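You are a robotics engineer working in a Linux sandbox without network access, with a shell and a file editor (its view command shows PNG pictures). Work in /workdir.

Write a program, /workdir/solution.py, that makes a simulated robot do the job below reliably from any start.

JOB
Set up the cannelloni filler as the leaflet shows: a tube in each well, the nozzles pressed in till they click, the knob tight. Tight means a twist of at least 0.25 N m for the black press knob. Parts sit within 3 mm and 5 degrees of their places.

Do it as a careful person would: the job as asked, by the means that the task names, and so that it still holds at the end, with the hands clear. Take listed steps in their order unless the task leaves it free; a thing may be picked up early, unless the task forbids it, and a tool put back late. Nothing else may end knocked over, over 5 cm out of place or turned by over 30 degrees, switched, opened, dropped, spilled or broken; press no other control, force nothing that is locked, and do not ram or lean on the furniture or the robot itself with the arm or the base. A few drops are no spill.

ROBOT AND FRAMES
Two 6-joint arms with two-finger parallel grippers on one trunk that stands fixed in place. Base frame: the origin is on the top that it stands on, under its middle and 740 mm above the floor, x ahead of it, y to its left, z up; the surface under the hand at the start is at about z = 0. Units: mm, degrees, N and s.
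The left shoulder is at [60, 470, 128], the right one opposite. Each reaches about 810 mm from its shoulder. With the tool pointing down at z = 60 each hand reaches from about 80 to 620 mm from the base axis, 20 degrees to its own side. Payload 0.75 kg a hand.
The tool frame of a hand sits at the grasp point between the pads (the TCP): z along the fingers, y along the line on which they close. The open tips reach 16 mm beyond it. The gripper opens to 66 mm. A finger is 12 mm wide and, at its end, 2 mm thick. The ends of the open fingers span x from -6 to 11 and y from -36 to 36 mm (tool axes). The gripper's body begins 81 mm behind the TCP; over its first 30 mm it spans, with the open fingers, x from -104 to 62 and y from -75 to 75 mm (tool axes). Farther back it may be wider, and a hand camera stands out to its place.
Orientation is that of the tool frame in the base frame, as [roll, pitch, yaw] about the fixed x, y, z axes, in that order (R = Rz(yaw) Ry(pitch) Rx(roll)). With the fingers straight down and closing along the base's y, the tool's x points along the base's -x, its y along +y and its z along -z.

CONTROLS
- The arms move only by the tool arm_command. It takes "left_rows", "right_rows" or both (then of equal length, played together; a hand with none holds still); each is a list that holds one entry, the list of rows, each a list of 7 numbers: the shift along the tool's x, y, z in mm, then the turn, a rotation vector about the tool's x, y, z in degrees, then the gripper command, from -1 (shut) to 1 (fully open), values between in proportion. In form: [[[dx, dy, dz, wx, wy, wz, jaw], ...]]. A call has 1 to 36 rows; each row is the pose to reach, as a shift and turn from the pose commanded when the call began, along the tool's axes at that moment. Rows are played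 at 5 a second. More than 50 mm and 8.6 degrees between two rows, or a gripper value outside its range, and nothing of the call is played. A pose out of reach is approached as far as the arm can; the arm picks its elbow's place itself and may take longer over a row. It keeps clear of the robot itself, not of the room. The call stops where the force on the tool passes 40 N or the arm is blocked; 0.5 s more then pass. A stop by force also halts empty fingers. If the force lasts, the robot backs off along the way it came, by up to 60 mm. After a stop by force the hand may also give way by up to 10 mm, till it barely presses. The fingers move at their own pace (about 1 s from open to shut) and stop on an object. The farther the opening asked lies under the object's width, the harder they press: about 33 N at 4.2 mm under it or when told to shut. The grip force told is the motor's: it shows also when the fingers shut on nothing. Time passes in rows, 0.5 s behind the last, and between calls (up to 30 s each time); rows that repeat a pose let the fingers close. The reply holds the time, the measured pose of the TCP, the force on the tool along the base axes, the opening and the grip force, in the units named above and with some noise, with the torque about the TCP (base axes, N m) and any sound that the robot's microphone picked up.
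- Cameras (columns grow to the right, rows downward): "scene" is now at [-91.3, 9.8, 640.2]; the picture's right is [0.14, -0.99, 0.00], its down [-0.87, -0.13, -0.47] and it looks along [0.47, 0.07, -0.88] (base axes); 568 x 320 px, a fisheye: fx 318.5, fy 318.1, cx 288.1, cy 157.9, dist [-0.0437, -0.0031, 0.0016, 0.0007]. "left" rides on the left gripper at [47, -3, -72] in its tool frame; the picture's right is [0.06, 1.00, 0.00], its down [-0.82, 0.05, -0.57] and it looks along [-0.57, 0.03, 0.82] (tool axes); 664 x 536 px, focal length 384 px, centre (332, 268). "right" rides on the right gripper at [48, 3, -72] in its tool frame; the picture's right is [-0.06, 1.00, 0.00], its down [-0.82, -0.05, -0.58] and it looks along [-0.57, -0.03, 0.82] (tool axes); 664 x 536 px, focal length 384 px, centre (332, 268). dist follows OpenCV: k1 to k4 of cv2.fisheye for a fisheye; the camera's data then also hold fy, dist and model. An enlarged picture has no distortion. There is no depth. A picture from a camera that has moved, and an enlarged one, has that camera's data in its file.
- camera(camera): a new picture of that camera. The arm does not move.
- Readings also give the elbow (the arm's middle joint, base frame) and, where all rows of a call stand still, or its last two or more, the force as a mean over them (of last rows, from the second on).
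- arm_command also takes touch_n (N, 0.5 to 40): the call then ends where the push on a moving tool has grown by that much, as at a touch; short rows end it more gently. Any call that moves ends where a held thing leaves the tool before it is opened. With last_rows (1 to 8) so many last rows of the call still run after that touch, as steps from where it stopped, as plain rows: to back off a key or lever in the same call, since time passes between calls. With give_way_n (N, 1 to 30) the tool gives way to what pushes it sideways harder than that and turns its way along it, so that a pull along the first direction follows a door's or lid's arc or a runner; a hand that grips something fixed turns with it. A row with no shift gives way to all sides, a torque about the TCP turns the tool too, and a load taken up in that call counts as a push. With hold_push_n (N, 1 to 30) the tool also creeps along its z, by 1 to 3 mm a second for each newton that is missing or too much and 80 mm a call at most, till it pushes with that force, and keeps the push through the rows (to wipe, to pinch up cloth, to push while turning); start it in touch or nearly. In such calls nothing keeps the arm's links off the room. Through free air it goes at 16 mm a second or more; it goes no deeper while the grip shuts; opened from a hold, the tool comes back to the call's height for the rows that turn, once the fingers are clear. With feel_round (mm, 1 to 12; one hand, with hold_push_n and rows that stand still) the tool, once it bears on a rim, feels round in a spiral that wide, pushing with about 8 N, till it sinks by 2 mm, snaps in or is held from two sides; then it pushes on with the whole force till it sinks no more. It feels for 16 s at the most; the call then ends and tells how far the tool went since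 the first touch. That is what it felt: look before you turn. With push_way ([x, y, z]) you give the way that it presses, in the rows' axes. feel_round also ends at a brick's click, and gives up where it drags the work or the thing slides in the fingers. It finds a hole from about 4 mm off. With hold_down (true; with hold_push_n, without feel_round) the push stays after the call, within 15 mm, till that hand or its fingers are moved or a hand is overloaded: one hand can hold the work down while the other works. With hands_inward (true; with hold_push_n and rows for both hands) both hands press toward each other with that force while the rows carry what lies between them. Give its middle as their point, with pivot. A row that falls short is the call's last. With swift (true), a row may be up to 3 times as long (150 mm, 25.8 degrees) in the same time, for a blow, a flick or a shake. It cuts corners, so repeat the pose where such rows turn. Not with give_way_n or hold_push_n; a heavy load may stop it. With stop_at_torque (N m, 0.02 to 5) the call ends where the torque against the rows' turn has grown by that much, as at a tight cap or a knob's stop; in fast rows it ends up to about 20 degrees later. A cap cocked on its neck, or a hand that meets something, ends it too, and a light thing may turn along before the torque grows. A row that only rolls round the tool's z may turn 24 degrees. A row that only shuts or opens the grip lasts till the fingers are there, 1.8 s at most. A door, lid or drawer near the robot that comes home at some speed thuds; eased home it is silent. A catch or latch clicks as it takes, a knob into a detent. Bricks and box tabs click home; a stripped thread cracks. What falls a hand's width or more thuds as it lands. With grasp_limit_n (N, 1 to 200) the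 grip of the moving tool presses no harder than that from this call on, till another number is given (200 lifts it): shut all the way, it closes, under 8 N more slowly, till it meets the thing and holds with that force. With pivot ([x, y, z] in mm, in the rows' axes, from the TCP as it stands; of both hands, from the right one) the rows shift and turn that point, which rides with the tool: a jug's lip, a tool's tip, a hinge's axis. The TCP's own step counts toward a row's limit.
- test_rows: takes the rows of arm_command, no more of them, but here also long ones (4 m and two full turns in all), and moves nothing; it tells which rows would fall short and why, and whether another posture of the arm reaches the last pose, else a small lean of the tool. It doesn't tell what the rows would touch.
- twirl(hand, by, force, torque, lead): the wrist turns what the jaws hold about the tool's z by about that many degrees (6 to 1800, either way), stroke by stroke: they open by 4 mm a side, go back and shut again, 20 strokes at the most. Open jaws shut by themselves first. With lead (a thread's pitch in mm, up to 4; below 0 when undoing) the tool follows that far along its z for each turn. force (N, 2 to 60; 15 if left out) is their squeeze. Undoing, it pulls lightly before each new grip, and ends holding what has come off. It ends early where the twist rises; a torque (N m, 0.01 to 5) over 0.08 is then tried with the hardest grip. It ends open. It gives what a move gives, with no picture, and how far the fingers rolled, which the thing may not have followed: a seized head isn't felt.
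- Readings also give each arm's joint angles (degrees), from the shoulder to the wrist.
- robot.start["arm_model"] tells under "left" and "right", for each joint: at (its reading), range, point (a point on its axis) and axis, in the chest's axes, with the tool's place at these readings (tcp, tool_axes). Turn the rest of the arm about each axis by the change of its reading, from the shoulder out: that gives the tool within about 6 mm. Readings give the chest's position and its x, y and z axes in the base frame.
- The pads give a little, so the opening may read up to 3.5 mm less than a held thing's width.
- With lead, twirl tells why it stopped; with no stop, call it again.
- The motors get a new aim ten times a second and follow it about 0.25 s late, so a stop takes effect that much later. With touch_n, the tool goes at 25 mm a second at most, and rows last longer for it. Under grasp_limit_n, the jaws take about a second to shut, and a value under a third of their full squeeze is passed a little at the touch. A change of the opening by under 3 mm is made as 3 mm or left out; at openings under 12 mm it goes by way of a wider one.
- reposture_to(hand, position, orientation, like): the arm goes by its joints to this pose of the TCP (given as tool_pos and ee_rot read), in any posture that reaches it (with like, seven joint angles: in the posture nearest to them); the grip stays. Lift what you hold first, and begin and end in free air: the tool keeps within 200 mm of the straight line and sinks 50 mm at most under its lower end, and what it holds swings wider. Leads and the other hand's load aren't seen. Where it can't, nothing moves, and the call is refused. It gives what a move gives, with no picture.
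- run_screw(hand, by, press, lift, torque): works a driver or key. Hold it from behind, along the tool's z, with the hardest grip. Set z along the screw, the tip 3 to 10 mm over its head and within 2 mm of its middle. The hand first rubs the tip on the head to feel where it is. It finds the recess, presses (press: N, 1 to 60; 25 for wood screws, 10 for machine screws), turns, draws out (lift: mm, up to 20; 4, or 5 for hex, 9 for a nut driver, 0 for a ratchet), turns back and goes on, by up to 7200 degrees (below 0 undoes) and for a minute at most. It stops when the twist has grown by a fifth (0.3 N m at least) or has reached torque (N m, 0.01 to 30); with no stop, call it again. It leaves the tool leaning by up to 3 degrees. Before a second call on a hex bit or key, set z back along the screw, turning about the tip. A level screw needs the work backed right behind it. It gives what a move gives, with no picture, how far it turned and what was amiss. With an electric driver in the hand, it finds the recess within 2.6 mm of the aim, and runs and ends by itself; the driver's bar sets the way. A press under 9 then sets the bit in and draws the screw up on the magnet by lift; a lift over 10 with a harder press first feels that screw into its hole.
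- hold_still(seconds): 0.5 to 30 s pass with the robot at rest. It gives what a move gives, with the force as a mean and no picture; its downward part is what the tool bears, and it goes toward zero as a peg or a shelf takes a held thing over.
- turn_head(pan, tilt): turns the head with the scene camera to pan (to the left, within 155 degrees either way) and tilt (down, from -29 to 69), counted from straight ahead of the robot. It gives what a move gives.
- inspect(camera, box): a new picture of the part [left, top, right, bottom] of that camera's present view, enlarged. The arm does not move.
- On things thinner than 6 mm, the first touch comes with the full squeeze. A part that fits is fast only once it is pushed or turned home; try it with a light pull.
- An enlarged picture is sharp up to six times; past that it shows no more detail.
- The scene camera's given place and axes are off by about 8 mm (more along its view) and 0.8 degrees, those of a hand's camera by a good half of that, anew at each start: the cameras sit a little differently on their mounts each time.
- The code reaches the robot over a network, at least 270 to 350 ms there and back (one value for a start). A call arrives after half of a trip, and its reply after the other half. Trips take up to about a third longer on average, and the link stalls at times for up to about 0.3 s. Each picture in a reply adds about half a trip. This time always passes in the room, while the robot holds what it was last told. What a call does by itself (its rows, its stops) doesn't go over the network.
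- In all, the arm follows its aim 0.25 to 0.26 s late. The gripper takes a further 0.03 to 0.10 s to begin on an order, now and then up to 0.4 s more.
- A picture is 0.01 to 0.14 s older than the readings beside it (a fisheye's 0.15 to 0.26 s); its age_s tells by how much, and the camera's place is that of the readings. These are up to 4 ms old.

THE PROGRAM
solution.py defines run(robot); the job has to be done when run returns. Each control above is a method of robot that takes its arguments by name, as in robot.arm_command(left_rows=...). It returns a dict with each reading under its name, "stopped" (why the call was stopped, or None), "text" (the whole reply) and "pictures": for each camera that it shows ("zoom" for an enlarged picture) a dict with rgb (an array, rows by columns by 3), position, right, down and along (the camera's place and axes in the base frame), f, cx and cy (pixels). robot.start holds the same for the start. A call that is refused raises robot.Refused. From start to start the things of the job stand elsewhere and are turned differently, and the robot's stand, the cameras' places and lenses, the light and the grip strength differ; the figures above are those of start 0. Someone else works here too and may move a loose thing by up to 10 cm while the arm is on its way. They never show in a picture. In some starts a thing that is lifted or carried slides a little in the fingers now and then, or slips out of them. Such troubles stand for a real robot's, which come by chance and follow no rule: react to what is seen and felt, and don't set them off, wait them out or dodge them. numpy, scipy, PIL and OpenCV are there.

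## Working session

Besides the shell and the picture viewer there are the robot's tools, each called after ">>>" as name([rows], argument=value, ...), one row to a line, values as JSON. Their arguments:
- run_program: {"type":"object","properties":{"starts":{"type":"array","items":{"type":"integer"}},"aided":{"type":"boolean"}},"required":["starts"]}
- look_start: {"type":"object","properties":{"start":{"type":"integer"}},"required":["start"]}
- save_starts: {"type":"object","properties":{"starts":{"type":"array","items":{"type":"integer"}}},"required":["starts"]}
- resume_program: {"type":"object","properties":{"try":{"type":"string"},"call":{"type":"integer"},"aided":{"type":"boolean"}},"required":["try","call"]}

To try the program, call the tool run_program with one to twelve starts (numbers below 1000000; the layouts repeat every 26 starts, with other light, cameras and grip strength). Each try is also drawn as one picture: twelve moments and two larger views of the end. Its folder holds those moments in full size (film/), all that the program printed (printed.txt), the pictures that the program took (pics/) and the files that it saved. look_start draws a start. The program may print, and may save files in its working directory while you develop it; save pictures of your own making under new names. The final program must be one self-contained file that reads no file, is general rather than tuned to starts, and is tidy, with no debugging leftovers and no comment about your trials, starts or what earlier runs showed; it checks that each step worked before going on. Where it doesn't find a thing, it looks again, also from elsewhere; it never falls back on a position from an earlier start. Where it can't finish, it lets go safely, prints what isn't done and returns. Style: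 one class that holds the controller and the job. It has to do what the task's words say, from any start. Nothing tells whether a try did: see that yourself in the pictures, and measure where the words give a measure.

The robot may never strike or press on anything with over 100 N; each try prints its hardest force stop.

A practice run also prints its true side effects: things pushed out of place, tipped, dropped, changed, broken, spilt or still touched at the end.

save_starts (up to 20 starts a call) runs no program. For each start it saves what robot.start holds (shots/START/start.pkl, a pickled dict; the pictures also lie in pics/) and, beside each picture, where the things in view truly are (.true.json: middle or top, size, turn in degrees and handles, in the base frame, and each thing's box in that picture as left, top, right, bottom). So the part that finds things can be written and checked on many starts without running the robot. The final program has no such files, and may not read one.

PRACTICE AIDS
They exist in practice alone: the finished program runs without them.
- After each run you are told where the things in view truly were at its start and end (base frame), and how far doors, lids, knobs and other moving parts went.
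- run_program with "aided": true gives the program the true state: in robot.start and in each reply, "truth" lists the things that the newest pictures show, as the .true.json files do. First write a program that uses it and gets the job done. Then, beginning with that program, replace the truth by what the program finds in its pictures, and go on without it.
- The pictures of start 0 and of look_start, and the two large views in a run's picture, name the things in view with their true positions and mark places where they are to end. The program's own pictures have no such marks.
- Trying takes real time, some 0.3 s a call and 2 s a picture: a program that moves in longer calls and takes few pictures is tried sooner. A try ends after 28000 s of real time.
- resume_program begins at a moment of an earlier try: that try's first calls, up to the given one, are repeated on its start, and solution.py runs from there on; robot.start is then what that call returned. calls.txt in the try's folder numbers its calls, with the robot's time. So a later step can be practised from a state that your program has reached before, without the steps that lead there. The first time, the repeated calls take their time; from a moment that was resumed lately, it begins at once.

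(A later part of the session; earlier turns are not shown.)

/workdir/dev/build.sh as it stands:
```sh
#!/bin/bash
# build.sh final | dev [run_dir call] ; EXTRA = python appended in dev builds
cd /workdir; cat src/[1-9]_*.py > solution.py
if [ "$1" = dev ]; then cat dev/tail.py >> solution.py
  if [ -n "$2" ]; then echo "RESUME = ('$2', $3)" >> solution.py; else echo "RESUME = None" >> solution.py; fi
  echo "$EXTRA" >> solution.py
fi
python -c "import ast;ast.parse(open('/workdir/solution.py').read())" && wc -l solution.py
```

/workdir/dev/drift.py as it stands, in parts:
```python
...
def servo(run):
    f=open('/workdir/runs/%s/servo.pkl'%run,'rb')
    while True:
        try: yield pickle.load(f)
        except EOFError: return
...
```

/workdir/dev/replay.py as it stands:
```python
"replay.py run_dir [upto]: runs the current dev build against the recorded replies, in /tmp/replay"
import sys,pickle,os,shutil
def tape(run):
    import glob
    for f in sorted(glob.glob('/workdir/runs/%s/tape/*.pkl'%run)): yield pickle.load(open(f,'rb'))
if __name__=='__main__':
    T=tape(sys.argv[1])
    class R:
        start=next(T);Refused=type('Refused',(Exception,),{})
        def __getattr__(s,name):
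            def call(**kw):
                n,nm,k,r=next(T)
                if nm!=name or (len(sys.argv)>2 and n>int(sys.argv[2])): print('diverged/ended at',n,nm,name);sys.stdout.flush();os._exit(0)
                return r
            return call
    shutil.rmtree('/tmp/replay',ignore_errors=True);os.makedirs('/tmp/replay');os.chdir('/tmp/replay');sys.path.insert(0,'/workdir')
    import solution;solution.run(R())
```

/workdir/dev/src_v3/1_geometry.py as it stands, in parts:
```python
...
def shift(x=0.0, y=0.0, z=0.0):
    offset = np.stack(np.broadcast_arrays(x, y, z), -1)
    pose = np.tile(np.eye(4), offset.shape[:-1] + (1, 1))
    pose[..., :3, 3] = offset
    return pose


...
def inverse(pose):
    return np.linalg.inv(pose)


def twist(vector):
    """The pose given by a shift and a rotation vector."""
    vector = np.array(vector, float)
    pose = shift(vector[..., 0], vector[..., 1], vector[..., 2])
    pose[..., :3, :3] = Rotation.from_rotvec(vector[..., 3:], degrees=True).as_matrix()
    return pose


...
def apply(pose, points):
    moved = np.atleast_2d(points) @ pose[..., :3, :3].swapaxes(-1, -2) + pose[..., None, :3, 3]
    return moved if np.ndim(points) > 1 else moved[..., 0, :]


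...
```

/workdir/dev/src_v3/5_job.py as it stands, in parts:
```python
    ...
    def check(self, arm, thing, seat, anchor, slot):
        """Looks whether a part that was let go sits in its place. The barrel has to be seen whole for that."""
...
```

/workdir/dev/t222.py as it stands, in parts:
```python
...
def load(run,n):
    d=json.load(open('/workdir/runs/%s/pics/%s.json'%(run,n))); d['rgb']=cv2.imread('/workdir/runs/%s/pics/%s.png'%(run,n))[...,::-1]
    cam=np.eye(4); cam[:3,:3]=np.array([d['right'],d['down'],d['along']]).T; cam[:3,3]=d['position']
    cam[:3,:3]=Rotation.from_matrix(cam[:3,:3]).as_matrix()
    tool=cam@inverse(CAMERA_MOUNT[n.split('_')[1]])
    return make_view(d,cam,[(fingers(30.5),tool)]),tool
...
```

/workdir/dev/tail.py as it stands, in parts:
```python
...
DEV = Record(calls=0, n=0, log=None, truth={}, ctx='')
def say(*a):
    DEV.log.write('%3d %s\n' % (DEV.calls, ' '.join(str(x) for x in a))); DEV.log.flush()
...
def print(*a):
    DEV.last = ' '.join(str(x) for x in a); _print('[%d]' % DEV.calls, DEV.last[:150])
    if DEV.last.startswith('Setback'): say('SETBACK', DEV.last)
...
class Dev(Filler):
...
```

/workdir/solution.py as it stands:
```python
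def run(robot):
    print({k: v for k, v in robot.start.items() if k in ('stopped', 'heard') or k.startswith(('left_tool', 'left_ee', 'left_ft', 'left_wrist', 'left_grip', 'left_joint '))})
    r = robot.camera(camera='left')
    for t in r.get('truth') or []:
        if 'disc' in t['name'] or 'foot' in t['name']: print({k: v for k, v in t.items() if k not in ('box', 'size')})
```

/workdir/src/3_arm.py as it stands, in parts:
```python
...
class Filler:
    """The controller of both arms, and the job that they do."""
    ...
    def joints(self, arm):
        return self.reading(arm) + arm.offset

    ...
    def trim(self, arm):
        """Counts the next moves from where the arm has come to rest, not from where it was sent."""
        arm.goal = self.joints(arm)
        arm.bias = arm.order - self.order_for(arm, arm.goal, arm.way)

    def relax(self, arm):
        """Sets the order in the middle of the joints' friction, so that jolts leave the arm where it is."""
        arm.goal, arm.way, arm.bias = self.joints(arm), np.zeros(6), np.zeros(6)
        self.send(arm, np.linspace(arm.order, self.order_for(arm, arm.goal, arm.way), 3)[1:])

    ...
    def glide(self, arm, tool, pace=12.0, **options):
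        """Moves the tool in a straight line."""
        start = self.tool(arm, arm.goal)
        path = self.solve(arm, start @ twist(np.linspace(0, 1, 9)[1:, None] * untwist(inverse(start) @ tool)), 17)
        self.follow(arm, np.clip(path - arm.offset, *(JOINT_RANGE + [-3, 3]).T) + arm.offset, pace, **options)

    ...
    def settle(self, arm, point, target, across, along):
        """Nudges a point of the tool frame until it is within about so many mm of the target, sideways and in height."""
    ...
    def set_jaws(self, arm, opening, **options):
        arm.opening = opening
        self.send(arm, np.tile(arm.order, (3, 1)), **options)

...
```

View /workdir/v/s1032.png

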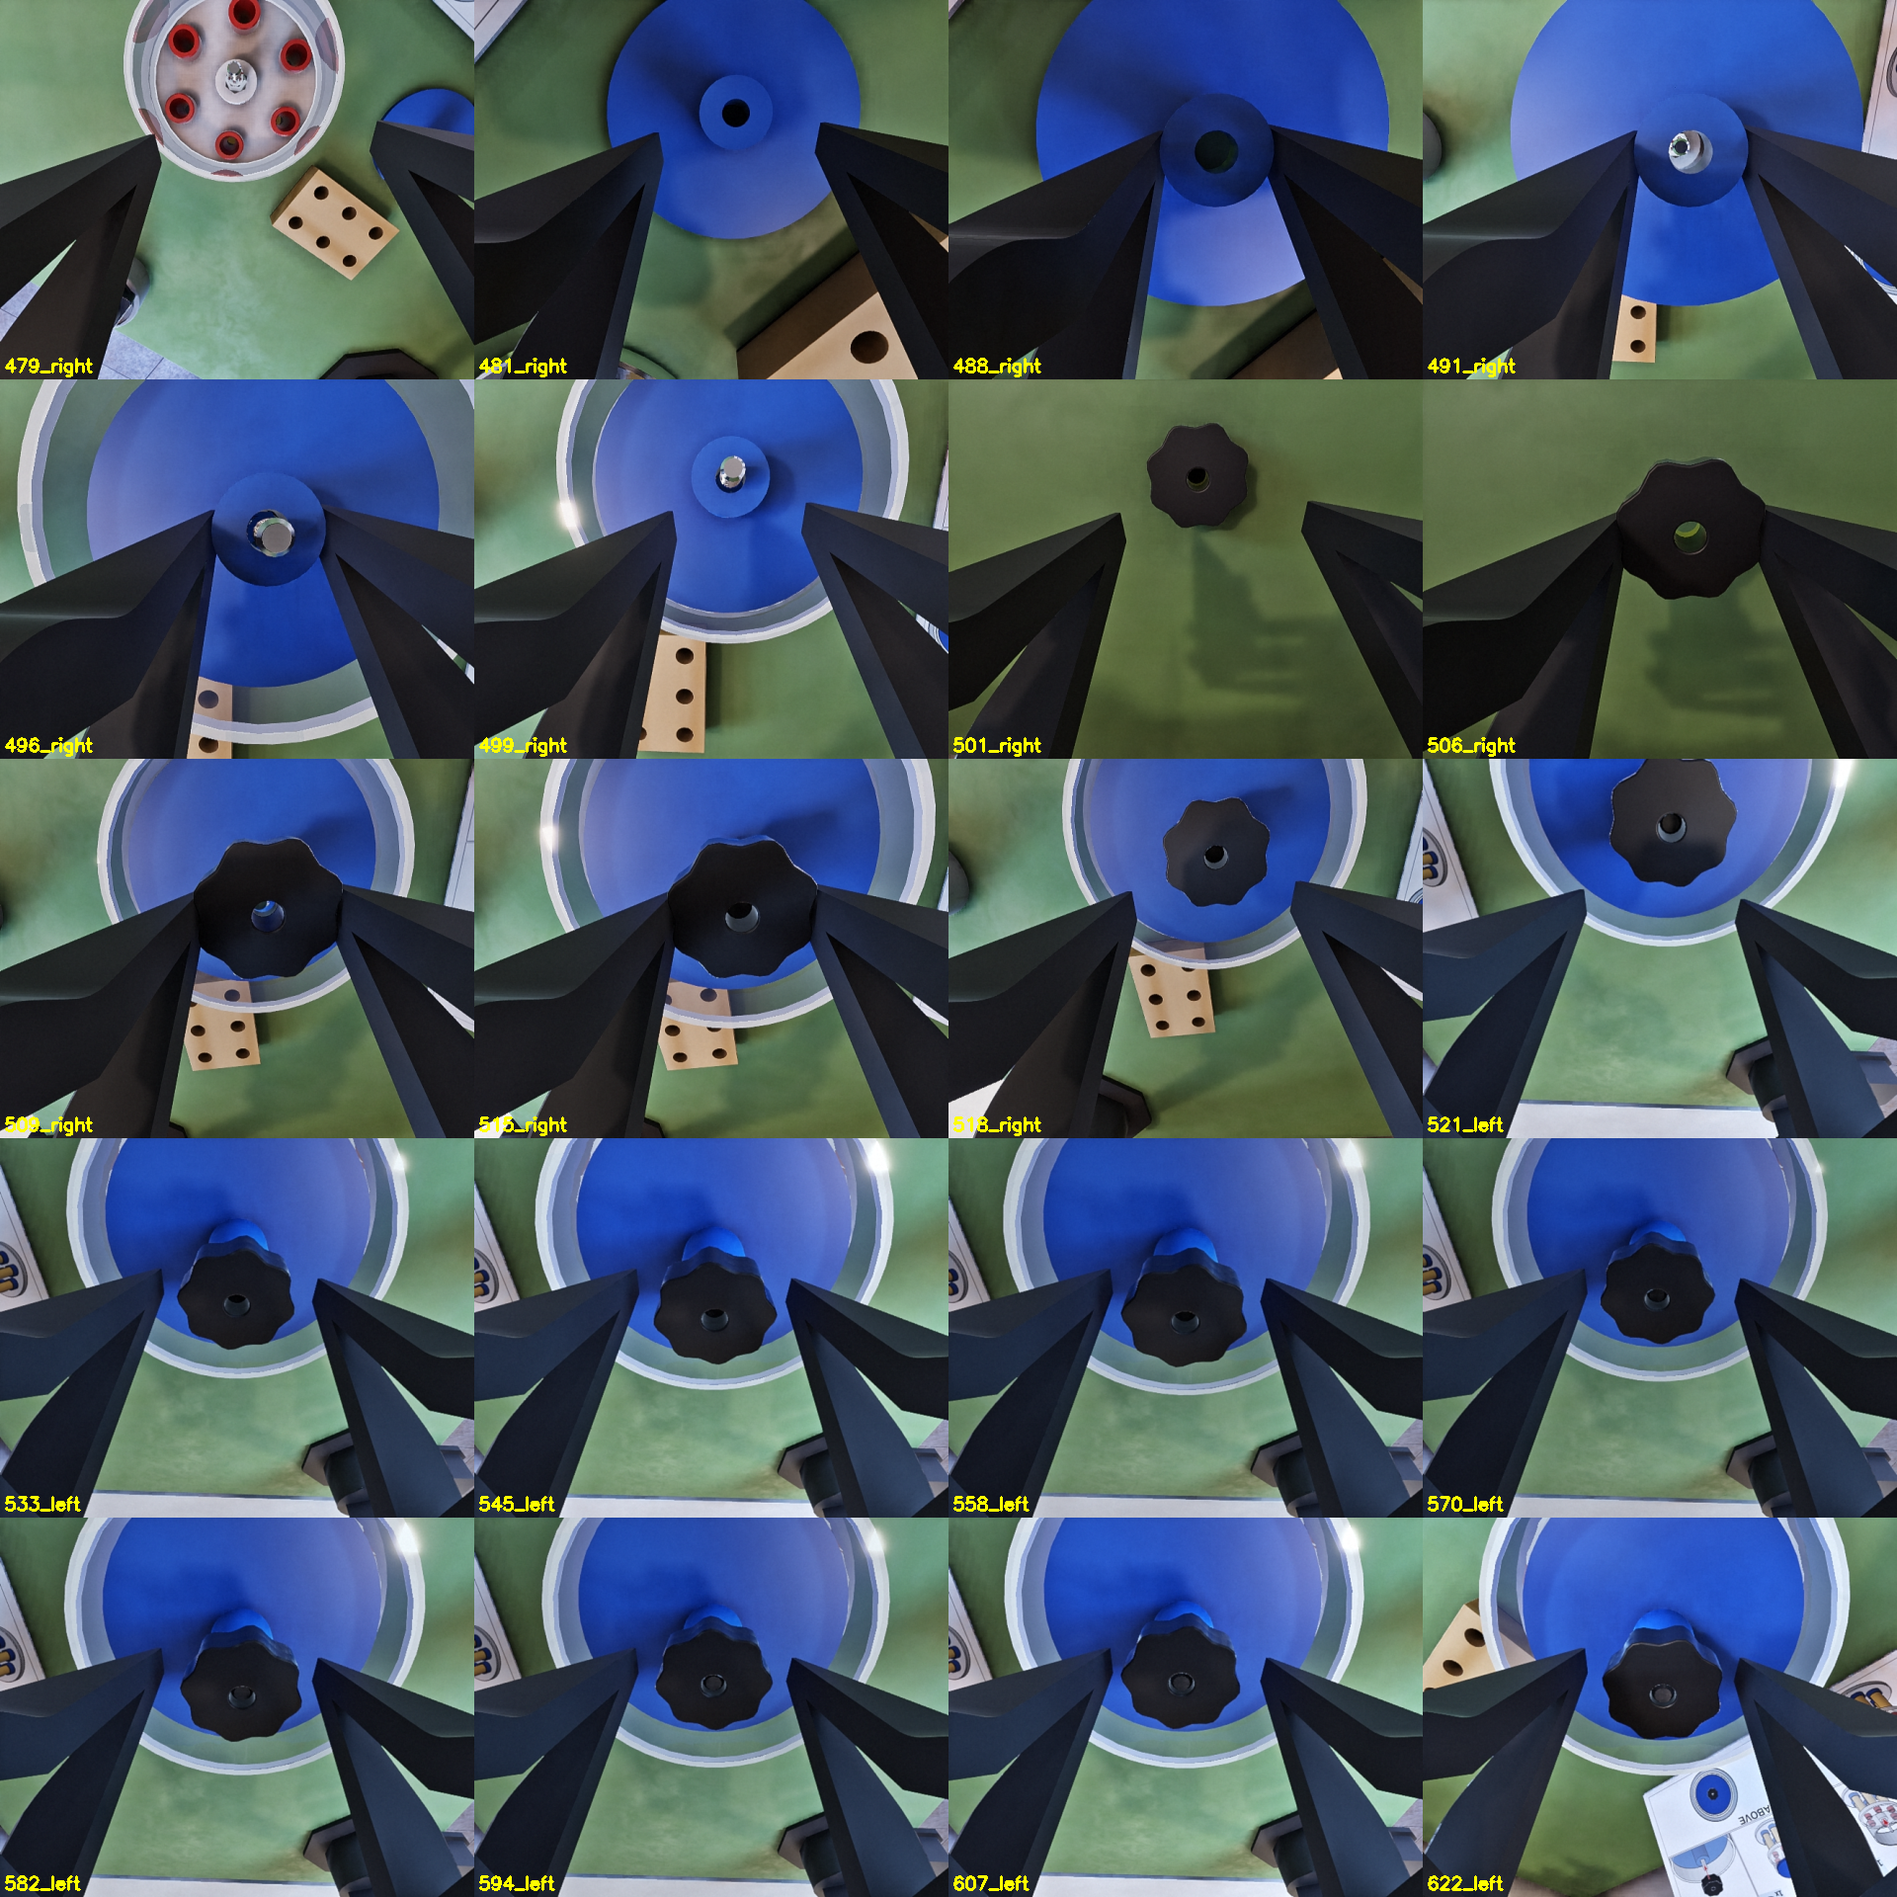

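>>> resume_program(try="069_start1032", call=448, aided=true)

```text
start 1032: the program ran to its end; ended at 981 s after 1 calls; force stops 0; side effects: none; picture: runs/073_start1032/film.png
truly, at the start (base frame, mm): cannelloni tube middle [144.0, 75.0, 45.0], turned 66.0 degrees; cannelloni tube middle [308.0, 171.0, 45.0], turned -110.0 degrees; cannelloni tube middle [204.0, 36.0, 45.0], turned 177.0 degrees; cannelloni tube middle [276.0, 342.0, 45.0], turned -132.0 degrees; cannelloni tube middle [194.0, 331.0, 45.0], turned 106.0 degrees; cannelloni tube middle [334.0, 417.0, 45.0], turned 19.0 degrees; black spacer sleeve middle [498.0, 54.0, 48.0], turned -23.0 degrees; white nozzle disc middle [439.0, 255.0, 15.0], turned -90.0 degrees; clear barrel middle [250.0, -479.0, 28.0], turned 35.0 degrees; blue piston middle [418.0, -220.0, 20.0], turned 180.0 degrees; red nozzle middle [490.0, -108.0, 10.0], turned 27.0 degrees; red nozzle middle [185.0, 173.0, 10.0], turned 135.0 degrees; red nozzle middle [590.0, -331.0, 10.0], turned -48.0 degrees; red nozzle middle [444.0, 126.0, 10.0], turned 88.0 degrees; red nozzle middle [155.0, -229.0, 10.0], turned -92.0 degrees; red nozzle middle [414.0, -365.0, 10.0], turned 13.0 degrees
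truly, at the end (base frame, mm): cannelloni tube middle [283.0, -15.0, 59.0], turned -21.0 degrees; cannelloni tube middle [281.0, 34.0, 59.0], turned -100.0 degrees; white nozzle disc middle [325.0, 10.0, 125.0], turned -86.0 degrees; clear barrel middle [325.0, 9.0, 145.0], turned -74.0 degrees; blue piston middle [325.0, 10.0, 160.0], turned -45.0 degrees; black press knob middle [480.0, -357.0, 10.0], turned -87.0 degrees; filler foot middle [325.0, 10.0, 99.0], turned -90.0 degrees; nozzle block middle [265.0, -190.0, 17.0], turned -90.0 degrees; leaflet middle [634.0, -12.0, 133.0], turned -91.0 degrees
{'stopped': None, 'left_tool_pos': [379.5, 416.8, 300.1], 'left_ee_rot': [-179.9, -0.1, -180.0], 'left_ft_force': [1.3, -0.2, -3.6], 'left_wrist_torque': [0.04, -0.12, 0.01], 'left_grip_width': 33.5, 'left_joint angles': [9.3, -5.3, 0.0, 82.2, 0.1, 103.1, 9.3]}
{'name': 'white nozzle disc', 'centre': [325.0, 10.0, 125.0], 'yaw': -86.0, 'tilt': 0, 'foot_top_z': [110.0, 140.0]}
{'name': 'filler foot', 'centre': [325.0, 10.0, 99.0], 'yaw': -90.0, 'tilt': 0, 'foot_top_z': [0.0, 198.0]}
```

```bash
cd /workdir; python - <<'E'
import sys; sys.path.insert(0,'dev')
from replay import tape
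t=tape('069_start1032'); s=next(t)
for e in t:
    if 441<=e[0]<=450:
        r=e[3]; print(e[0],e[1],r.get('right_tool_pos'),r.get('right_ee_rot'),r.get('right_wrist_torque'),r.get('left_tool_pos'),r.get('heard'),r.get('time'))
E
tail -12 runs/073_start1032/calls.txt; python - <<'E'
import pickle
d=pickle.load(open('/workdir/runs/069_start1032/servo.pkl','rb'))
print(type(d),len(d)); print(d[0] if isinstance(d,list) else list(d)[:5])
E
```

```text
441 arm_command [323.8, 6.8, 254.0] [178.0, -25.5, 97.0] [-0.18, 0.07, 0.04] [379.5, 417.1, 300.2] None 969.1
442 camera None None None None None None
443 arm_command [322.9, 8.1, 248.8] [178.1, -25.5, 97.4] [-0.18, 0.02, 0.03] [379.5, 417.1, 300.2] None 971.0
444 arm_command [324.3, 8.0, 231.9] [179.1, -24.6, 97.0] [-0.2, 0.0, 0.03] [379.5, 417.1, 300.2] None 973.0
445 arm_command [323.1, 7.5, 203.7] [177.6, -25.4, 97.3] [-0.16, 0.04, 0.02] [379.5, 417.1, 300.2] None 975.7
446 arm_command [323.7, 7.8, 182.1] [177.6, -26.0, 96.8] [-0.21, 0.19, 0.06] [379.5, 417.1, 300.2] None 977.9
447 camera None None None None None None
448 arm_command [322.2, 7.3, 179.1] [177.5, -25.8, 97.4] [-0.12, 0.08, 0.03] [379.5, 417.1, 300.2] None 980.1
449 arm_command [325.8, -12.6, 218.9] [177.7, -25.5, 96.9] [0.14, -0.07, -0.05] [379.5, 417.1, 300.2] None 982.3
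450 camera None None None None None None
438 957.6 s arm_command
439 958.0 s camera
440 964.1 s arm_command
441 969.1 s arm_command
442 969.4 s camera
443 971.0 s arm_command
444 973.0 s arm_command
445 975.7 s arm_command
446 977.9 s arm_command
447 978.2 s camera
448 980.1 s arm_command
449 980.4 s camera
<class 'dict'> 9
['call', 'hand', 'who', 'before', 'order']
```

>>> resume_program(try="069_start1032", call=446, aided=true)

```text
start 1032: the program ran to its end; ended at 979 s after 1 calls; force stops 0; side effects: can piston is still touched; picture: runs/074_start1032/film.png
truly, at the start (base frame, mm): cannelloni tube middle [144.0, 75.0, 45.0], turned 66.0 degrees; cannelloni tube middle [308.0, 171.0, 45.0], turned -110.0 degrees; cannelloni tube middle [204.0, 36.0, 45.0], turned 177.0 degrees; cannelloni tube middle [276.0, 342.0, 45.0], turned -132.0 degrees; cannelloni tube middle [194.0, 331.0, 45.0], turned 106.0 degrees; cannelloni tube middle [334.0, 417.0, 45.0], turned 19.0 degrees; black spacer sleeve middle [498.0, 54.0, 48.0], turned -23.0 degrees; white nozzle disc middle [439.0, 255.0, 15.0], turned -90.0 degrees; clear barrel middle [250.0, -479.0, 28.0], turned 35.0 degrees; blue piston middle [418.0, -220.0, 20.0], turned 180.0 degrees; red nozzle middle [490.0, -108.0, 10.0], turned 27.0 degrees; red nozzle middle [185.0, 173.0, 10.0], turned 135.0 degrees; red nozzle middle [590.0, -331.0, 10.0], turned -48.0 degrees; red nozzle middle [444.0, 126.0, 10.0], turned 88.0 degrees; red nozzle middle [155.0, -229.0, 10.0], turned -92.0 degrees; red nozzle middle [414.0, -365.0, 10.0], turned 13.0 degrees
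truly, at the end (base frame, mm): cannelloni tube middle [283.0, -15.0, 59.0], turned -21.0 degrees; cannelloni tube middle [281.0, 34.0, 59.0], turned -100.0 degrees; white nozzle disc middle [325.0, 10.0, 125.0], turned -91.0 degrees; clear barrel middle [324.0, 11.0, 145.0], turned -78.0 degrees; blue piston middle [325.0, 11.0, 160.0], turned -45.0 degrees; black press knob middle [480.0, -357.0, 10.0], turned -87.0 degrees; filler foot middle [325.0, 10.0, 99.0], turned -90.0 degrees; nozzle block middle [265.0, -190.0, 17.0], turned -90.0 degrees; leaflet middle [634.0, -12.0, 133.0], turned -91.0 degrees
{'stopped': None, 'left_tool_pos': [379.5, 416.8, 300.1], 'left_ee_rot': [-179.9, -0.1, -180.0], 'left_ft_force': [1.3, -0.2, -3.7], 'left_wrist_torque': [0.01, -0.12, 0.03], 'left_grip_width': 33.5, 'left_joint angles': [9.4, -5.3, 0.0, 82.2, 0.1, 103.1, 9.3]}
{'name': 'white nozzle disc', 'centre': [325.0, 10.0, 125.0], 'yaw': -91.0, 'tilt': 0, 'foot_top_z': [109.0, 141.0]}
{'name': 'filler foot', 'centre': [325.0, 10.0, 99.0], 'yaw': -90.0, 'tilt': 0, 'foot_top_z': [0.0, 198.0]}
```

>>> resume_program(try="069_start1032", call=445, aided=true)

```text
start 1032: the program ran to its end; ended at 976 s after 1 calls; force stops 0; side effects: can piston is still touched; picture: runs/075_start1032/film.png
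truly, at the start (base frame, mm): cannelloni tube middle [144.0, 75.0, 45.0], turned 66.0 degrees; cannelloni tube middle [308.0, 171.0, 45.0], turned -110.0 degrees; cannelloni tube middle [204.0, 36.0, 45.0], turned 177.0 degrees; cannelloni tube middle [276.0, 342.0, 45.0], turned -132.0 degrees; cannelloni tube middle [194.0, 331.0, 45.0], turned 106.0 degrees; cannelloni tube middle [334.0, 417.0, 45.0], turned 19.0 degrees; black spacer sleeve middle [498.0, 54.0, 48.0], turned -23.0 degrees; white nozzle disc middle [439.0, 255.0, 15.0], turned -90.0 degrees; clear barrel middle [250.0, -479.0, 28.0], turned 35.0 degrees; blue piston middle [418.0, -220.0, 20.0], turned 180.0 degrees; red nozzle middle [490.0, -108.0, 10.0], turned 27.0 degrees; red nozzle middle [185.0, 173.0, 10.0], turned 135.0 degrees; red nozzle middle [590.0, -331.0, 10.0], turned -48.0 degrees; red nozzle middle [444.0, 126.0, 10.0], turned 88.0 degrees; red nozzle middle [155.0, -229.0, 10.0], turned -92.0 degrees; red nozzle middle [414.0, -365.0, 10.0], turned 13.0 degrees
truly, at the end (base frame, mm): cannelloni tube middle [283.0, -15.0, 59.0], turned -21.0 degrees; cannelloni tube middle [281.0, 34.0, 59.0], turned -100.0 degrees; white nozzle disc middle [325.0, 10.0, 125.0], turned -91.0 degrees; clear barrel middle [324.0, 10.0, 145.0], turned -78.0 degrees; blue piston middle [324.0, 10.0, 181.0], turned -45.0 degrees; red nozzle middle [281.0, -15.0, 111.0], turned -142.0 degrees; red nozzle middle [282.0, 35.0, 111.0], turned 158.0 degrees; black press knob middle [480.0, -357.0, 10.0], turned -87.0 degrees; filler foot middle [325.0, 10.0, 99.0], turned -90.0 degrees; nozzle block middle [265.0, -190.0, 17.0], turned -90.0 degrees; leaflet middle [634.0, -12.0, 133.0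], turned -91.0 degrees
{'stopped': None, 'left_tool_pos': [379.5, 416.8, 300.1], 'left_ee_rot': [-179.9, -0.1, -180.0], 'left_ft_force': [1.3, -0.2, -3.6], 'left_wrist_torque': [0.01, -0.12, 0.03], 'left_grip_width': 33.5, 'left_joint angles': [9.4, -5.3, 0.0, 82.2, 0.1, 103.1, 9.3]}
{'name': 'white nozzle disc', 'centre': [325.0, 10.0, 125.0], 'yaw': -91.0, 'tilt': 0, 'foot_top_z': [110.0, 140.0]}
{'name': 'filler foot', 'centre': [325.0, 10.0, 99.0], 'yaw': -90.0, 'tilt': 0, 'foot_top_z': [0.0, 198.0]}
```

```bash
cd /workdir && cat dev/tail.py; cat dev/extra_pry.py; ls runs/069_start1032/ck
```

```text
# ======== DEV ONLY
import os, pickle, time, traceback, re
np.set_printoptions(precision=1, suppress=True, linewidth=200)
DEV = Record(calls=0, n=0, log=None, truth={}, ctx='')
def say(*a):
    DEV.log.write('%3d %s\n' % (DEV.calls, ' '.join(str(x) for x in a))); DEV.log.flush()
DEV.drop_in = None; DROP = {}; DEV.drops = Counter()
DEV.last = ''; _print = print
def print(*a):
    DEV.last = ' '.join(str(x) for x in a); _print('[%d]' % DEV.calls, DEV.last[:150])
    if DEV.last.startswith('Setback'): say('SETBACK', DEV.last)
class Proxy:
    def __init__(s, robot): s.r = robot; s.start = robot.start; s.Refused = robot.Refused; os.makedirs('tape', exist_ok=True); pickle.dump(robot.start, open('tape/0000.pkl', 'wb'))
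    def __getattr__(s, name):
        def call(**kw):
            if name == 'arm_command' and DEV.drop_in is not None:
                key = next(k for k in kw if k.endswith('_rows')); rows = kw[key][0]; n = DEV.drop_in
                if len(rows) > n:
                    DEV.drop_in = None; say('DROP', DEV.drop_kind, 'row', n)
                    jaw = min(1, 2 * (PARTS[DEV.drop_kind].width + 14) / 66 - 1)
                    n = min(n, 33); rows = (rows + [rows[-1]] * 3)[:n + 3]
                    call(**{key: [rows[:n] + [row[:6] + [jaw] for row in rows[n:]]]})
                    r = dict(call(**{key: [[[0, 0, 0, 0, 0, 0, jaw]] * 3]})); r['stopped'] = 'let go for a test'
                    return r
                DEV.drop_in -= len(rows)
            r = getattr(s.r, name)(**kw); DEV.calls += 1
            pickle.dump((DEV.calls, name, kw, r), open('tape/%04d.pkl' % DEV.calls, 'wb'))
            extra = [l for l in r['text'].split('\n') if not re.match(r'(time|left_|right_|chest|head pan|taken$|.*stops so far|.* joints allow|.* times; it has)', l)]
            if extra or r['stopped']: say('  TEXT', name, r['stopped'], ' | '.join(extra)[:600])
            if 'leant' in r['text']: print('LEANT', [l for l in extra if 'leant' in l][0])
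            if r.get('truth'): DEV.truth = r['truth']
            return r
        return call
def name_of(shape): return next((k for k in SHAPES if SHAPES[k] is shape), 'fingers' if shape.hulls else 'disc')
def overlay(view, shape, fit, guess, tag):
    im = (255 * (view.rgb / 255.) ** .75).astype(np.uint8)
    for pose, c, r in ((guess, (255, 255, 0), 0), (fit.pose, (255, 0, 255), 1)):
        for u in project(view, apply(pose, outline(view, shape, pose)[:, :3]))[0]: cv2.circle(im, tuple(int(x) for x in u.round()), r, c, -1)
    DEV.n += 1; label = '%03d_%d_%s_%s' % (DEV.calls, DEV.n, tag, name_of(shape))
    cv2.putText(im, '%s %.2f %d' % (label, fit.share, fit.count), (4, im.shape[0] - 8), 0, .6, (255, 255, 0), 2)
    cv2.imwrite('ov/%s.jpg' % label, im[..., ::-1])
    say('  fit', tag, name_of(shape), 'share %.2f n %d' % (fit.share, fit.count), fit.change)
def _wrap_fit(f):
    def g(view, shape, guess, *a, **k):
        fit = f(view, shape, guess, *a, **k); who = traceback.extract_stack()[-2].name
        if who not in ('on_table', '<genexpr>', 'sightings', 'locate', 'table_fits', '<listcomp>', 'seated', 'perched') and not (who == 'refit' and view.rgb.shape[0] == 568): overlay(view, shape, fit, guess, who)
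        return fit
    return g
locate, refine = _wrap_fit(locate), _wrap_fit(refine)
class Dev(Filler):
    def send(self, arm, orders, **o):
        before = arm.order
        try: super().send(arm, orders, **o)
        finally:
            h = arm.hand; who = [f.name for f in traceback.extract_stack()[-6:-1] if f.name not in ('follow', 'send', '_')][-2:]
            say('/'.join(who), h[0], len(orders), 'pad', apply(self.tool(arm), PAD), 'err', apply(self.tool(arm), PAD) - apply(self.tool(arm, arm.goal), PAD), 'dq', np.array2string(self.joints(arm) - arm.goal, precision=2),
                'F', np.array(self.reply[h + '_ft_force']), 'w', self.width(arm), self.reply[h + '_finger_force'])
            pickle.dump(dict(call=DEV.calls, hand=h, who=who, before=before, order=arm.order, read=self.reading(arm), way=arm.way, held=arm.held and arm.held.kind,
                             wrench=self.reply[h + '_ft_force'] + self.reply[h + '_wrist_torque']), DEV.servo); DEV.servo.flush()
    def lift(self, arm):
        k = arm.held.kind
        if traceback.extract_stack()[-2].name == 'pick' and DEV.drops[k] < DROP.get(k, (0, 0))[1] and DEV.dice.random() < DROP[k][0]:
            DEV.drop_kind = k; DEV.drop_in = int(DEV.dice.integers(3, 22) if DEV.dice.random() < 0.6 else DEV.dice.integers(22, 48)); DEV.drops[k] += 1
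        super().lift(arm)
    def measure_anchor(self, view, anchor):
        k = next((a.held.kind for a in self.arms if a.held), None)
        if k in HOVER and not DEV.drops['hover', k] and DEV.dice.random() < HOVER[k]: DEV.drops['hover', k] = 1; DEV.drop_kind = k; DEV.drop_in = 0
        return super().measure_anchor(view, anchor)
    def let_go(self, arm):
        DEV.drop_in = None; super().let_go(arm)
    def holds(self, arm, thing):
        return super().holds(arm, thing) and self.reply[arm.hand + '_finger_force'] > 0.5 if DROP else super().holds(arm, thing)
    def discover(self, views, kinds, *a, **k):
        n = len(self.things); t = time.process_time(); super().discover(views, kinds, *a, **k)
        for th in self.things[n:] if self.ready else []: say('FOUND', th.kind, apply(th.pose, th.shape.middle), 'tilt %.0f' % tilt_of(th.pose), traceback.extract_stack()[-2].name, '%.0fs' % (time.process_time() - t))
    def search(self, views=None):
        super().search(views)
        if self.ready: say('TRUTH', *['%s%s t%s' % (t['name'].split()[-1][:3], np.array(t['centre']).astype(int), t.get('tilt')) for t in DEV.truth or [] if t['name'].split()[-1] in self.lost])
    def restate_order(self, arm):
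        super().restate_order(arm); say('restate', arm.hand, self.reply[arm.hand + '_joint angles'])
    def calibrate(self):
        super().calibrate()
        if self.evidence: a = self.evidence[-1].arm; say('  calib', self.base.pose[:2, 3], a.offset, a.stand, untwist(inverse(CAMERA_MOUNT[a.hand]) @ a.mount))
    def skew(self, d):
        v = super().skew(d); say('  skew %.1f' % v); return v
    def plan(self, kind):
        t = time.process_time(); p = super().plan(kind)
        say('PLAN', kind, '%.1fs' % (time.process_time() - t), p and (p.arm.hand, p.thing.pose[:3, 3], 'tilt %.0f' % (180 - tilt_of(p.grip)), 'cost %.1f' % p.cost, 'slot' if p.slot is not None else 'RELAY', (p.slot if p.slot is not None else p.spot)[:3, 3]))
        return p
    def early_plan(self, kind):
        t = time.process_time(); p = super().early_plan(kind)
        if p: say('EARLY', p.thing.kind, '%.1fs' % (time.process_time() - t), p.arm.hand, p.thing.pose[:3, 3], 'tilt %.0f' % (180 - tilt_of(p.grip)), 'cost %.1f' % p.cost, p.spot[:3, 3])
        return p
    def survey(self, views=None):
        v = super().survey(views); say('SURVEY', *['%s%s' % (t.kind[:3], apply(t.pose, t.shape.middle).round().astype(int)) for t in self.things if not t.placed]); return v
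    def recover(self):
        say('RECOVER', DEV.last)
        super().recover()
    def roll(self, arm, angle, step, **o):
        super().roll(arm, angle, step, **o); say('   >> roll %.0f' % angle, 'q3 %.1f q6 %.1f' % tuple(self.reading(arm)[[2, 5]]), 'tilt %.1f' % (180 - tilt_of(self.tool(arm))), 'T', self.reply[arm.hand + '_wrist_torque'][2])
    def take(self, kind):
        d = dict(vars(self)); d.pop('robot'); d.pop('reply'); d.pop('prepare', None)
        things = [t.shape for t in self.things]
        for t in self.things: t.shape = None
        pickle.dump(d, open('ck/%d.pkl' % DEV.calls, 'wb'))
        for t, s in zip(self.things, things): t.shape = s
        say('ADVANCE', kind, 'cpu %.0f' % time.process_time(), 'wall %.0f' % (time.time() - DEV.t0))
        super().take(kind)
def run(robot):
    os.makedirs('ov', exist_ok=True); os.makedirs('ck', exist_ok=True); DEV.log = open('log.txt', 'w'); DEV.servo = open('servo.pkl', 'wb'); DEV.t0 = time.time()
    job = Dev(Proxy(robot)); DEV.dice = np.random.default_rng(SEED + int(robot.start['pictures']['scene']['rgb'].sum()) if 'scene' in (robot.start.get('pictures') or {}) else SEED)
    try:
        if RESUME:
            vars(job).update(pickle.load(open('/workdir/runs/%s/ck/%d.pkl' % RESUME, 'rb'))); DEV.calls = RESUME[1]
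            for t in job.things: t.shape = SHAPES[t.kind]
            job.ready = True
        job.work()
    except Exception:
        say(traceback.format_exc()); print('FAILED at call', DEV.calls, traceback.format_exc().split('\n')[-2])
    print('placed', sum(t.placed for t in job.things), 'cpu %.0f wall %.0f' % (time.process_time(), time.time() - DEV.t0))
def _finder(name):
    f = getattr(Filler, name)
    def g(self, view, kind, *a):
        fits = f(self, view, kind, *a); good = [x for x in fits if x.quality > 0.3 and not self.collides(SHAPES[kind], x.pose)]
        if good and kind in self.lost: say('  CAND', name, kind, *['%s t%.0f sh%.2f n%d q%.2f;' % (apply(x.pose, SHAPES[kind].middle).round().astype(int), tilt_of(x.pose), x.share, x.count, x.quality) for x in good])
        return fits
    setattr(Dev, name, g)
for _n in ('on_table', 'seated', 'perched'): _finder(_n)
SKIP = (); SEED = 0; HOVER = {}
_remaining = Filler.remaining
Dev.remaining = lambda self, kind: 0 if kind in SKIP else _remaining(self, kind)
DEV.k = Counter()
def pry(self, arm):
    home = self.tool(arm, arm.goal); pad = shift(*apply(home, PAD)); rest = arm.order
    out = apply(home, PAD) - self.base.pose[:3, 3]; a = np.degrees(np.arctan2(out[1], out[0]))
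    for size in (5, 9, 13):
        for axis, sign in ((X, 1), (X, -1), (Y, 1), (Y, -1)):
            if arm.held.placed:
                say('INJECT pry', size, axis, sign)
                self.glide(arm, shift(z=3) @ pad @ turn(Z, a) @ turn(axis, sign * size) @ turn(Z, -a) @ inverse(pad) @ home, 8.0)
    self.glide(arm, shift(z=2) @ home, 8.0)
def _press(self, arm, seat, true_seat):
    DEV.k['press'] += 1
    if DEV.k['press'] in (1, 6): true_seat = shift(*(2.5 * np.cross([0, 0, 1], seat[:3, 3] - self.base.pose[:3, 3]) / WELL_CIRCLE)) @ true_seat
    r = Filler.press(self, arm, seat, true_seat); say('PRESS', DEV.k['press'], r); return r
def _nudge(self, arm, point, target, *a, **k):
    if traceback.extract_stack()[-2].name == 'press' and DEV.k['press'] in (1, 6): return pry(self, arm)
    Filler.nudge(self, arm, point, target, *a, **k)
_let_go = Dev.let_go
def _letgo(self, arm):
    if arm.held.kind == 'nozzle' and arm.held.placed and DEV.k['press'] in (4, 9): pry(self, arm)
    _let_go(self, arm)
Dev.press, Dev.nudge, Dev.let_go = _press, _nudge, _letgo
_to_do = Filler.to_do
Dev.to_do = lambda self: [s for s in _to_do(self) if s not in ('barrel', 'piston', 'knob', 'tightening')]
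0.pkl
129.pkl
153.pkl
175.pkl
198.pkl
218.pkl
241.pkl
265.pkl
286.pkl
308.pkl
335.pkl
351.pkl
36.pkl
371.pkl
431.pkl
450.pkl
468.pkl
56.pkl
74.pkl
95.pkl
```

```bash
cd /workdir && cat > dev/extra_release.py <<'E'
def dyaw(self, arm):
    self.robot.camera(camera=arm.hand)
    return next((t['yaw'] for t in DEV.truth if 'disc' in t['name']), np.nan)
def _check(self, arm, thing, seat, anchor, slot):
    Filler.check(self, arm, thing, seat, anchor, slot)
    dice = np.random.default_rng(1); grip = arm.grip.copy(); out = {}
    for n in range(30):
        v = 'ABC'[n % 3]
        self.set_jaws(arm, 44); self.trim(arm)
        tool = seat @ grip
        self.glide(arm, tool, 8.0); self.settle(arm, PAD, apply(tool, PAD), 1.0, 1.5)
        self.set_jaws(arm, 0.0, grasp_limit_n=200)
        arm.held, arm.grip = thing, inverse(seat) @ self.tool(arm)
        self.trim(arm)
        self.glide(arm, shift(z=22) @ self.tool(arm), 8.0)
        aim = seat @ twist(dice.normal(size=6) * [0.6, 0.6, 0.7, 0.8, 0.8, 0.3])
        self.trim(arm)
        y0 = dyaw(self, arm)
        self.glide(arm, shift(z=3 if v == 'C' else -1.5) @ aim @ arm.grip, 6.0)
        f = self.reply[arm.hand + '_ft_force'][Z]; z = (self.tool(arm) @ inverse(arm.grip))[Z, 3] - seat[Z, 3]
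        if v == 'B': self.relax(arm)
        arm.held = None; self.set_jaws(arm, 39)
        y1 = dyaw(self, arm)
        say('RESULT', v, y0, y1, 'F', f, 'z %.1f' % z); out.setdefault(v, []).append('%d(%.0f,%.0f)' % (y1 - y0, f, z))
        self.glide(arm, self.tool(arm, arm.goal) @ shift(z=-12), 10.0)
    for v in out: _print(v, ' '.join(out[v]))
    raise SystemError
Dev.check = _check
E
EXTRA="$(cat dev/extra_release.py)" bash dev/build.sh dev 069_start1032 431; grep -H "ADVANCE piston" runs/069_*/log.txt | cut -d' ' -f1
```

```text
2058 solution.py
runs/069_start1003/log.txt:413
runs/069_start1024/log.txt:396
runs/069_start1029/log.txt:363
runs/069_start1032/log.txt:431
runs/069_start1058/log.txt:385
runs/069_start1058/log.txt:392
runs/069_start1064/log.txt:364
runs/069_start1089/log.txt:411
runs/069_start1092/log.txt:429
runs/069_start1093/log.txt:355
runs/069_start1108/log.txt:397
runs/069_start1109/log.txt:417
runs/069_start235/log.txt:409
```

>>> resume_program(try="069_start1032", call=431, aided=true)

```text
start 1032: the program ran to its end; ended at 1462 s after 348 calls; force stops 0; side effects: none; picture: runs/076_start1032/film.png
truly, at the start (base frame, mm): cannelloni tube middle [144.0, 75.0, 45.0], turned 66.0 degrees; cannelloni tube middle [308.0, 171.0, 45.0], turned -110.0 degrees; cannelloni tube middle [204.0, 36.0, 45.0], turned 177.0 degrees; cannelloni tube middle [276.0, 342.0, 45.0], turned -132.0 degrees; cannelloni tube middle [194.0, 331.0, 45.0], turned 106.0 degrees; cannelloni tube middle [334.0, 417.0, 45.0], turned 19.0 degrees; black spacer sleeve middle [498.0, 54.0, 48.0], turned -23.0 degrees; white nozzle disc middle [439.0, 255.0, 15.0], turned -90.0 degrees; clear barrel middle [250.0, -479.0, 28.0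], turned 35.0 degrees; blue piston middle [418.0, -220.0, 20.0], turned 180.0 degrees; red nozzle middle [490.0, -108.0, 10.0], turned 27.0 degrees; red nozzle middle [185.0, 173.0, 10.0], turned 135.0 degrees; red nozzle middle [590.0, -331.0, 10.0], turned -48.0 degrees; red nozzle middle [444.0, 126.0, 10.0], turned 88.0 degrees; red nozzle middle [155.0, -229.0, 10.0], turned -92.0 degrees; red nozzle middle [414.0, -365.0, 10.0], turned 13.0 degrees
truly, at the end (base frame, mm): cannelloni tube middle [283.0, -15.0, 59.0], turned -21.0 degrees; cannelloni tube middle [281.0, 34.0, 59.0], turned -100.0 degrees; white nozzle disc middle [325.0, 10.0, 125.0], turned -91.0 degrees; clear barrel middle [325.0, 10.0, 145.0], turned -79.0 degrees; blue piston middle [326.0, 10.0, 160.0], turned -62.0 degrees; black press knob middle [480.0, -357.0, 10.0], turned -87.0 degrees; filler foot middle [325.0, 10.0, 99.0], turned -90.0 degrees; nozzle block middle [265.0, -190.0, 17.0], turned -90.0 degrees; leaflet middle [634.0, -12.0, 133.0], turned -91.0 degrees
A 0(2,1) 0(2,3) 0(7,1) 0(2,2) 0(3,0) 0(2,3) 0(3,2) 0(1,0) 0(1,3) 0(5,1)
B 0(8,0) 0(10,2) 0(7,2) 0(3,1) 0(9,0) 0(8,-0) 0(1,2) 0(1,1) 0(6,0) 0(2,1)
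C 0(3,5) 0(2,6) 0(0,1) 0(2,3) 0(5,0) 0(0,5) 0(6,7) 0(4,6) 0(8,-0) 0(-0,1)
[779] FAILED at call 779 SystemError
[779] placed 16 cpu 4 wall 609
```

```bash
cd /workdir; grep RESULT runs/076_start1032/log.txt
```

```text
464 RESULT A -91.0 -91.0 F 1.9 z 0.8
475 RESULT B -91.0 -91.0 F 7.6 z 0.4
485 RESULT C -91.0 -91.0 F 2.6 z 4.8
496 RESULT A -91.0 -91.0 F 1.8 z 2.6
507 RESULT B -91.0 -91.0 F 10.0 z 1.9
516 RESULT C -91.0 -91.0 F 2.1 z 5.9
526 RESULT A -91.0 -91.0 F 7.0 z 1.2
537 RESULT B -91.0 -91.0 F 7.0 z 2.5
548 RESULT C -91.0 -91.0 F 0.4 z 1.0
558 RESULT A -91.0 -91.0 F 2.3 z 2.1
568 RESULT B -91.0 -91.0 F 2.8 z 1.4
579 RESULT C -91.0 -91.0 F 2.0 z 2.6
589 RESULT A -91.0 -91.0 F 3.0 z 0.0
602 RESULT B -91.0 -91.0 F 9.2 z 0.1
616 RESULT C -91.0 -91.0 F 5.0 z 0.3
627 RESULT A -91.0 -91.0 F 1.6 z 2.8
638 RESULT B -91.0 -91.0 F 7.7 z -0.1
648 RESULT C -91.0 -91.0 F 0.3 z 5.5
658 RESULT A -91.0 -91.0 F 3.1 z 2.1
669 RESULT B -91.0 -91.0 F 1.1 z 2.4
680 RESULT C -91.0 -91.0 F 5.7 z 7.4
692 RESULT A -91.0 -91.0 F 1.2 z 0.3
704 RESULT B -91.0 -91.0 F 0.7 z 1.2
714 RESULT C -91.0 -91.0 F 4.1 z 6.5
726 RESULT A -91.0 -91.0 F 1.4 z 2.8
737 RESULT B -91.0 -91.0 F 5.6 z 0.1
746 RESULT C -91.0 -91.0 F 7.9 z -0.0
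756 RESULT A -91.0 -91.0 F 4.6 z 1.3
767 RESULT B -91.0 -91.0 F 1.7 z 1.2
778 RESULT C -91.0 -91.0 F -0.1 z 1.4
```

```bash
cd /workdir && cat > dev/extra_release2.py <<'E'
def _work(self):
    arm = self.arms[1]; f = open('/workdir/runs/069_start1032/servo.pkl', 'rb')
    while True:
        e = pickle.load(f)
        if e['call'] == 446: break
    arm.order, arm.way, arm.opening, arm.goal = e['order'], e['way'], 0.0, self.joints(arm)
    def y():
        self.robot.camera(camera='right'); _print([(t['yaw'], t['foot_top_z']) for t in DEV.truth if 'disc' in t['name']], self.reply['right_ft_force'], self.reply['right_tool_pos'])
    y()
    if VARIANT == 'B': self.relax(arm); y()
    self.set_jaws(arm, 39); y()
Dev.work = _work
E
EXTRA="VARIANT='B'
$(cat dev/extra_release2.py)" bash dev/build.sh dev 069_start1032 431
```

```text
2043 solution.py
```

>>> resume_program(try="069_start1032", call=446, aided=true)

```text
start 1032: the program ran to its end; ended at 982 s after 5 calls; force stops 0; side effects: none; picture: runs/077_start1032/film.png
truly, at the start (base frame, mm): cannelloni tube middle [144.0, 75.0, 45.0], turned 66.0 degrees; cannelloni tube middle [308.0, 171.0, 45.0], turned -110.0 degrees; cannelloni tube middle [204.0, 36.0, 45.0], turned 177.0 degrees; cannelloni tube middle [276.0, 342.0, 45.0], turned -132.0 degrees; cannelloni tube middle [194.0, 331.0, 45.0], turned 106.0 degrees; cannelloni tube middle [334.0, 417.0, 45.0], turned 19.0 degrees; black spacer sleeve middle [498.0, 54.0, 48.0], turned -23.0 degrees; white nozzle disc middle [439.0, 255.0, 15.0], turned -90.0 degrees; clear barrel middle [250.0, -479.0, 28.0], turned 35.0 degrees; blue piston middle [418.0, -220.0, 20.0], turned 180.0 degrees; red nozzle middle [490.0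, -108.0, 10.0], turned 27.0 degrees; red nozzle middle [185.0, 173.0, 10.0], turned 135.0 degrees; red nozzle middle [590.0, -331.0, 10.0], turned -48.0 degrees; red nozzle middle [444.0, 126.0, 10.0], turned 88.0 degrees; red nozzle middle [155.0, -229.0, 10.0], turned -92.0 degrees; red nozzle middle [414.0, -365.0, 10.0], turned 13.0 degrees
truly, at the end (base frame, mm): cannelloni tube middle [283.0, -15.0, 59.0], turned -21.0 degrees; cannelloni tube middle [281.0, 34.0, 59.0], turned -100.0 degrees; white nozzle disc middle [325.0, 10.0, 125.0], turned -86.0 degrees; clear barrel middle [325.0, 9.0, 145.0], turned -75.0 degrees; blue piston middle [325.0, 9.0, 160.0], turned -45.0 degrees; black press knob middle [480.0, -357.0, 10.0], turned -87.0 degrees; filler foot middle [325.0, 10.0, 99.0], turned -90.0 degrees; nozzle block middle [265.0, -190.0, 17.0], turned -90.0 degrees; leaflet middle [634.0, -12.0, 133.0], turned -91.0 degrees
[(-91.0, [109.0, 141.0])] [3.6, 3.2, 10.0] [323.4, 7.6, 182.2]
[(-86.0, [110.0, 140.0])] [-1.9, -0.1, -2.9] [323.2, 6.8, 181.6]
[(-86.0, [110.0, 140.0])] [0.1, 0.6, -0.9] [323.3, 6.6, 181.6]
[436] placed 15 cpu 0 wall 13
```

```bash
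cd /workdir && EXTRA="VARIANT='A'
$(cat dev/extra_release2.py)" bash dev/build.sh dev 069_start1032 431
```

```text
2043 solution.py
```

>>> resume_program(try="069_start1032", call=446, aided=true)

```text
start 1032: the program ran to its end; ended at 981 s after 3 calls; force stops 0; side effects: none; picture: runs/078_start1032/film.png
truly, at the start (base frame, mm): cannelloni tube middle [144.0, 75.0, 45.0], turned 66.0 degrees; cannelloni tube middle [308.0, 171.0, 45.0], turned -110.0 degrees; cannelloni tube middle [204.0, 36.0, 45.0], turned 177.0 degrees; cannelloni tube middle [276.0, 342.0, 45.0], turned -132.0 degrees; cannelloni tube middle [194.0, 331.0, 45.0], turned 106.0 degrees; cannelloni tube middle [334.0, 417.0, 45.0], turned 19.0 degrees; black spacer sleeve middle [498.0, 54.0, 48.0], turned -23.0 degrees; white nozzle disc middle [439.0, 255.0, 15.0], turned -90.0 degrees; clear barrel middle [250.0, -479.0, 28.0], turned 35.0 degrees; blue piston middle [418.0, -220.0, 20.0], turned 180.0 degrees; red nozzle middle [490.0, -108.0, 10.0], turned 27.0 degrees; red nozzle middle [185.0, 173.0, 10.0], turned 135.0 degrees; red nozzle middle [590.0, -331.0, 10.0], turned -48.0 degrees; red nozzle middle [444.0, 126.0, 10.0], turned 88.0 degrees; red nozzle middle [155.0, -229.0, 10.0], turned -92.0 degrees; red nozzle middle [414.0, -365.0, 10.0], turned 13.0 degrees
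truly, at the end (base frame, mm): cannelloni tube middle [283.0, -15.0, 59.0], turned -21.0 degrees; cannelloni tube middle [281.0, 34.0, 59.0], turned -100.0 degrees; white nozzle disc middle [325.0, 10.0, 125.0], turned -86.0 degrees; clear barrel middle [325.0, 9.0, 145.0], turned -74.0 degrees; blue piston middle [325.0, 10.0, 160.0], turned -45.0 degrees; black press knob middle [480.0, -357.0, 10.0], turned -87.0 degrees; filler foot middle [325.0, 10.0, 99.0], turned -90.0 degrees; nozzle block middle [265.0, -190.0, 17.0], turned -90.0 degrees; leaflet middle [634.0, -12.0, 133.0], turned -91.0 degrees
[(-91.0, [109.0, 141.0])] [3.6, 3.2, 10.0] [323.4, 7.6, 182.2]
[(-86.0, [110.0, 140.0])] [0.5, 2.1, 2.1] [322.4, 7.2, 179.0]
[434] placed 15 cpu 0 wall 7
```

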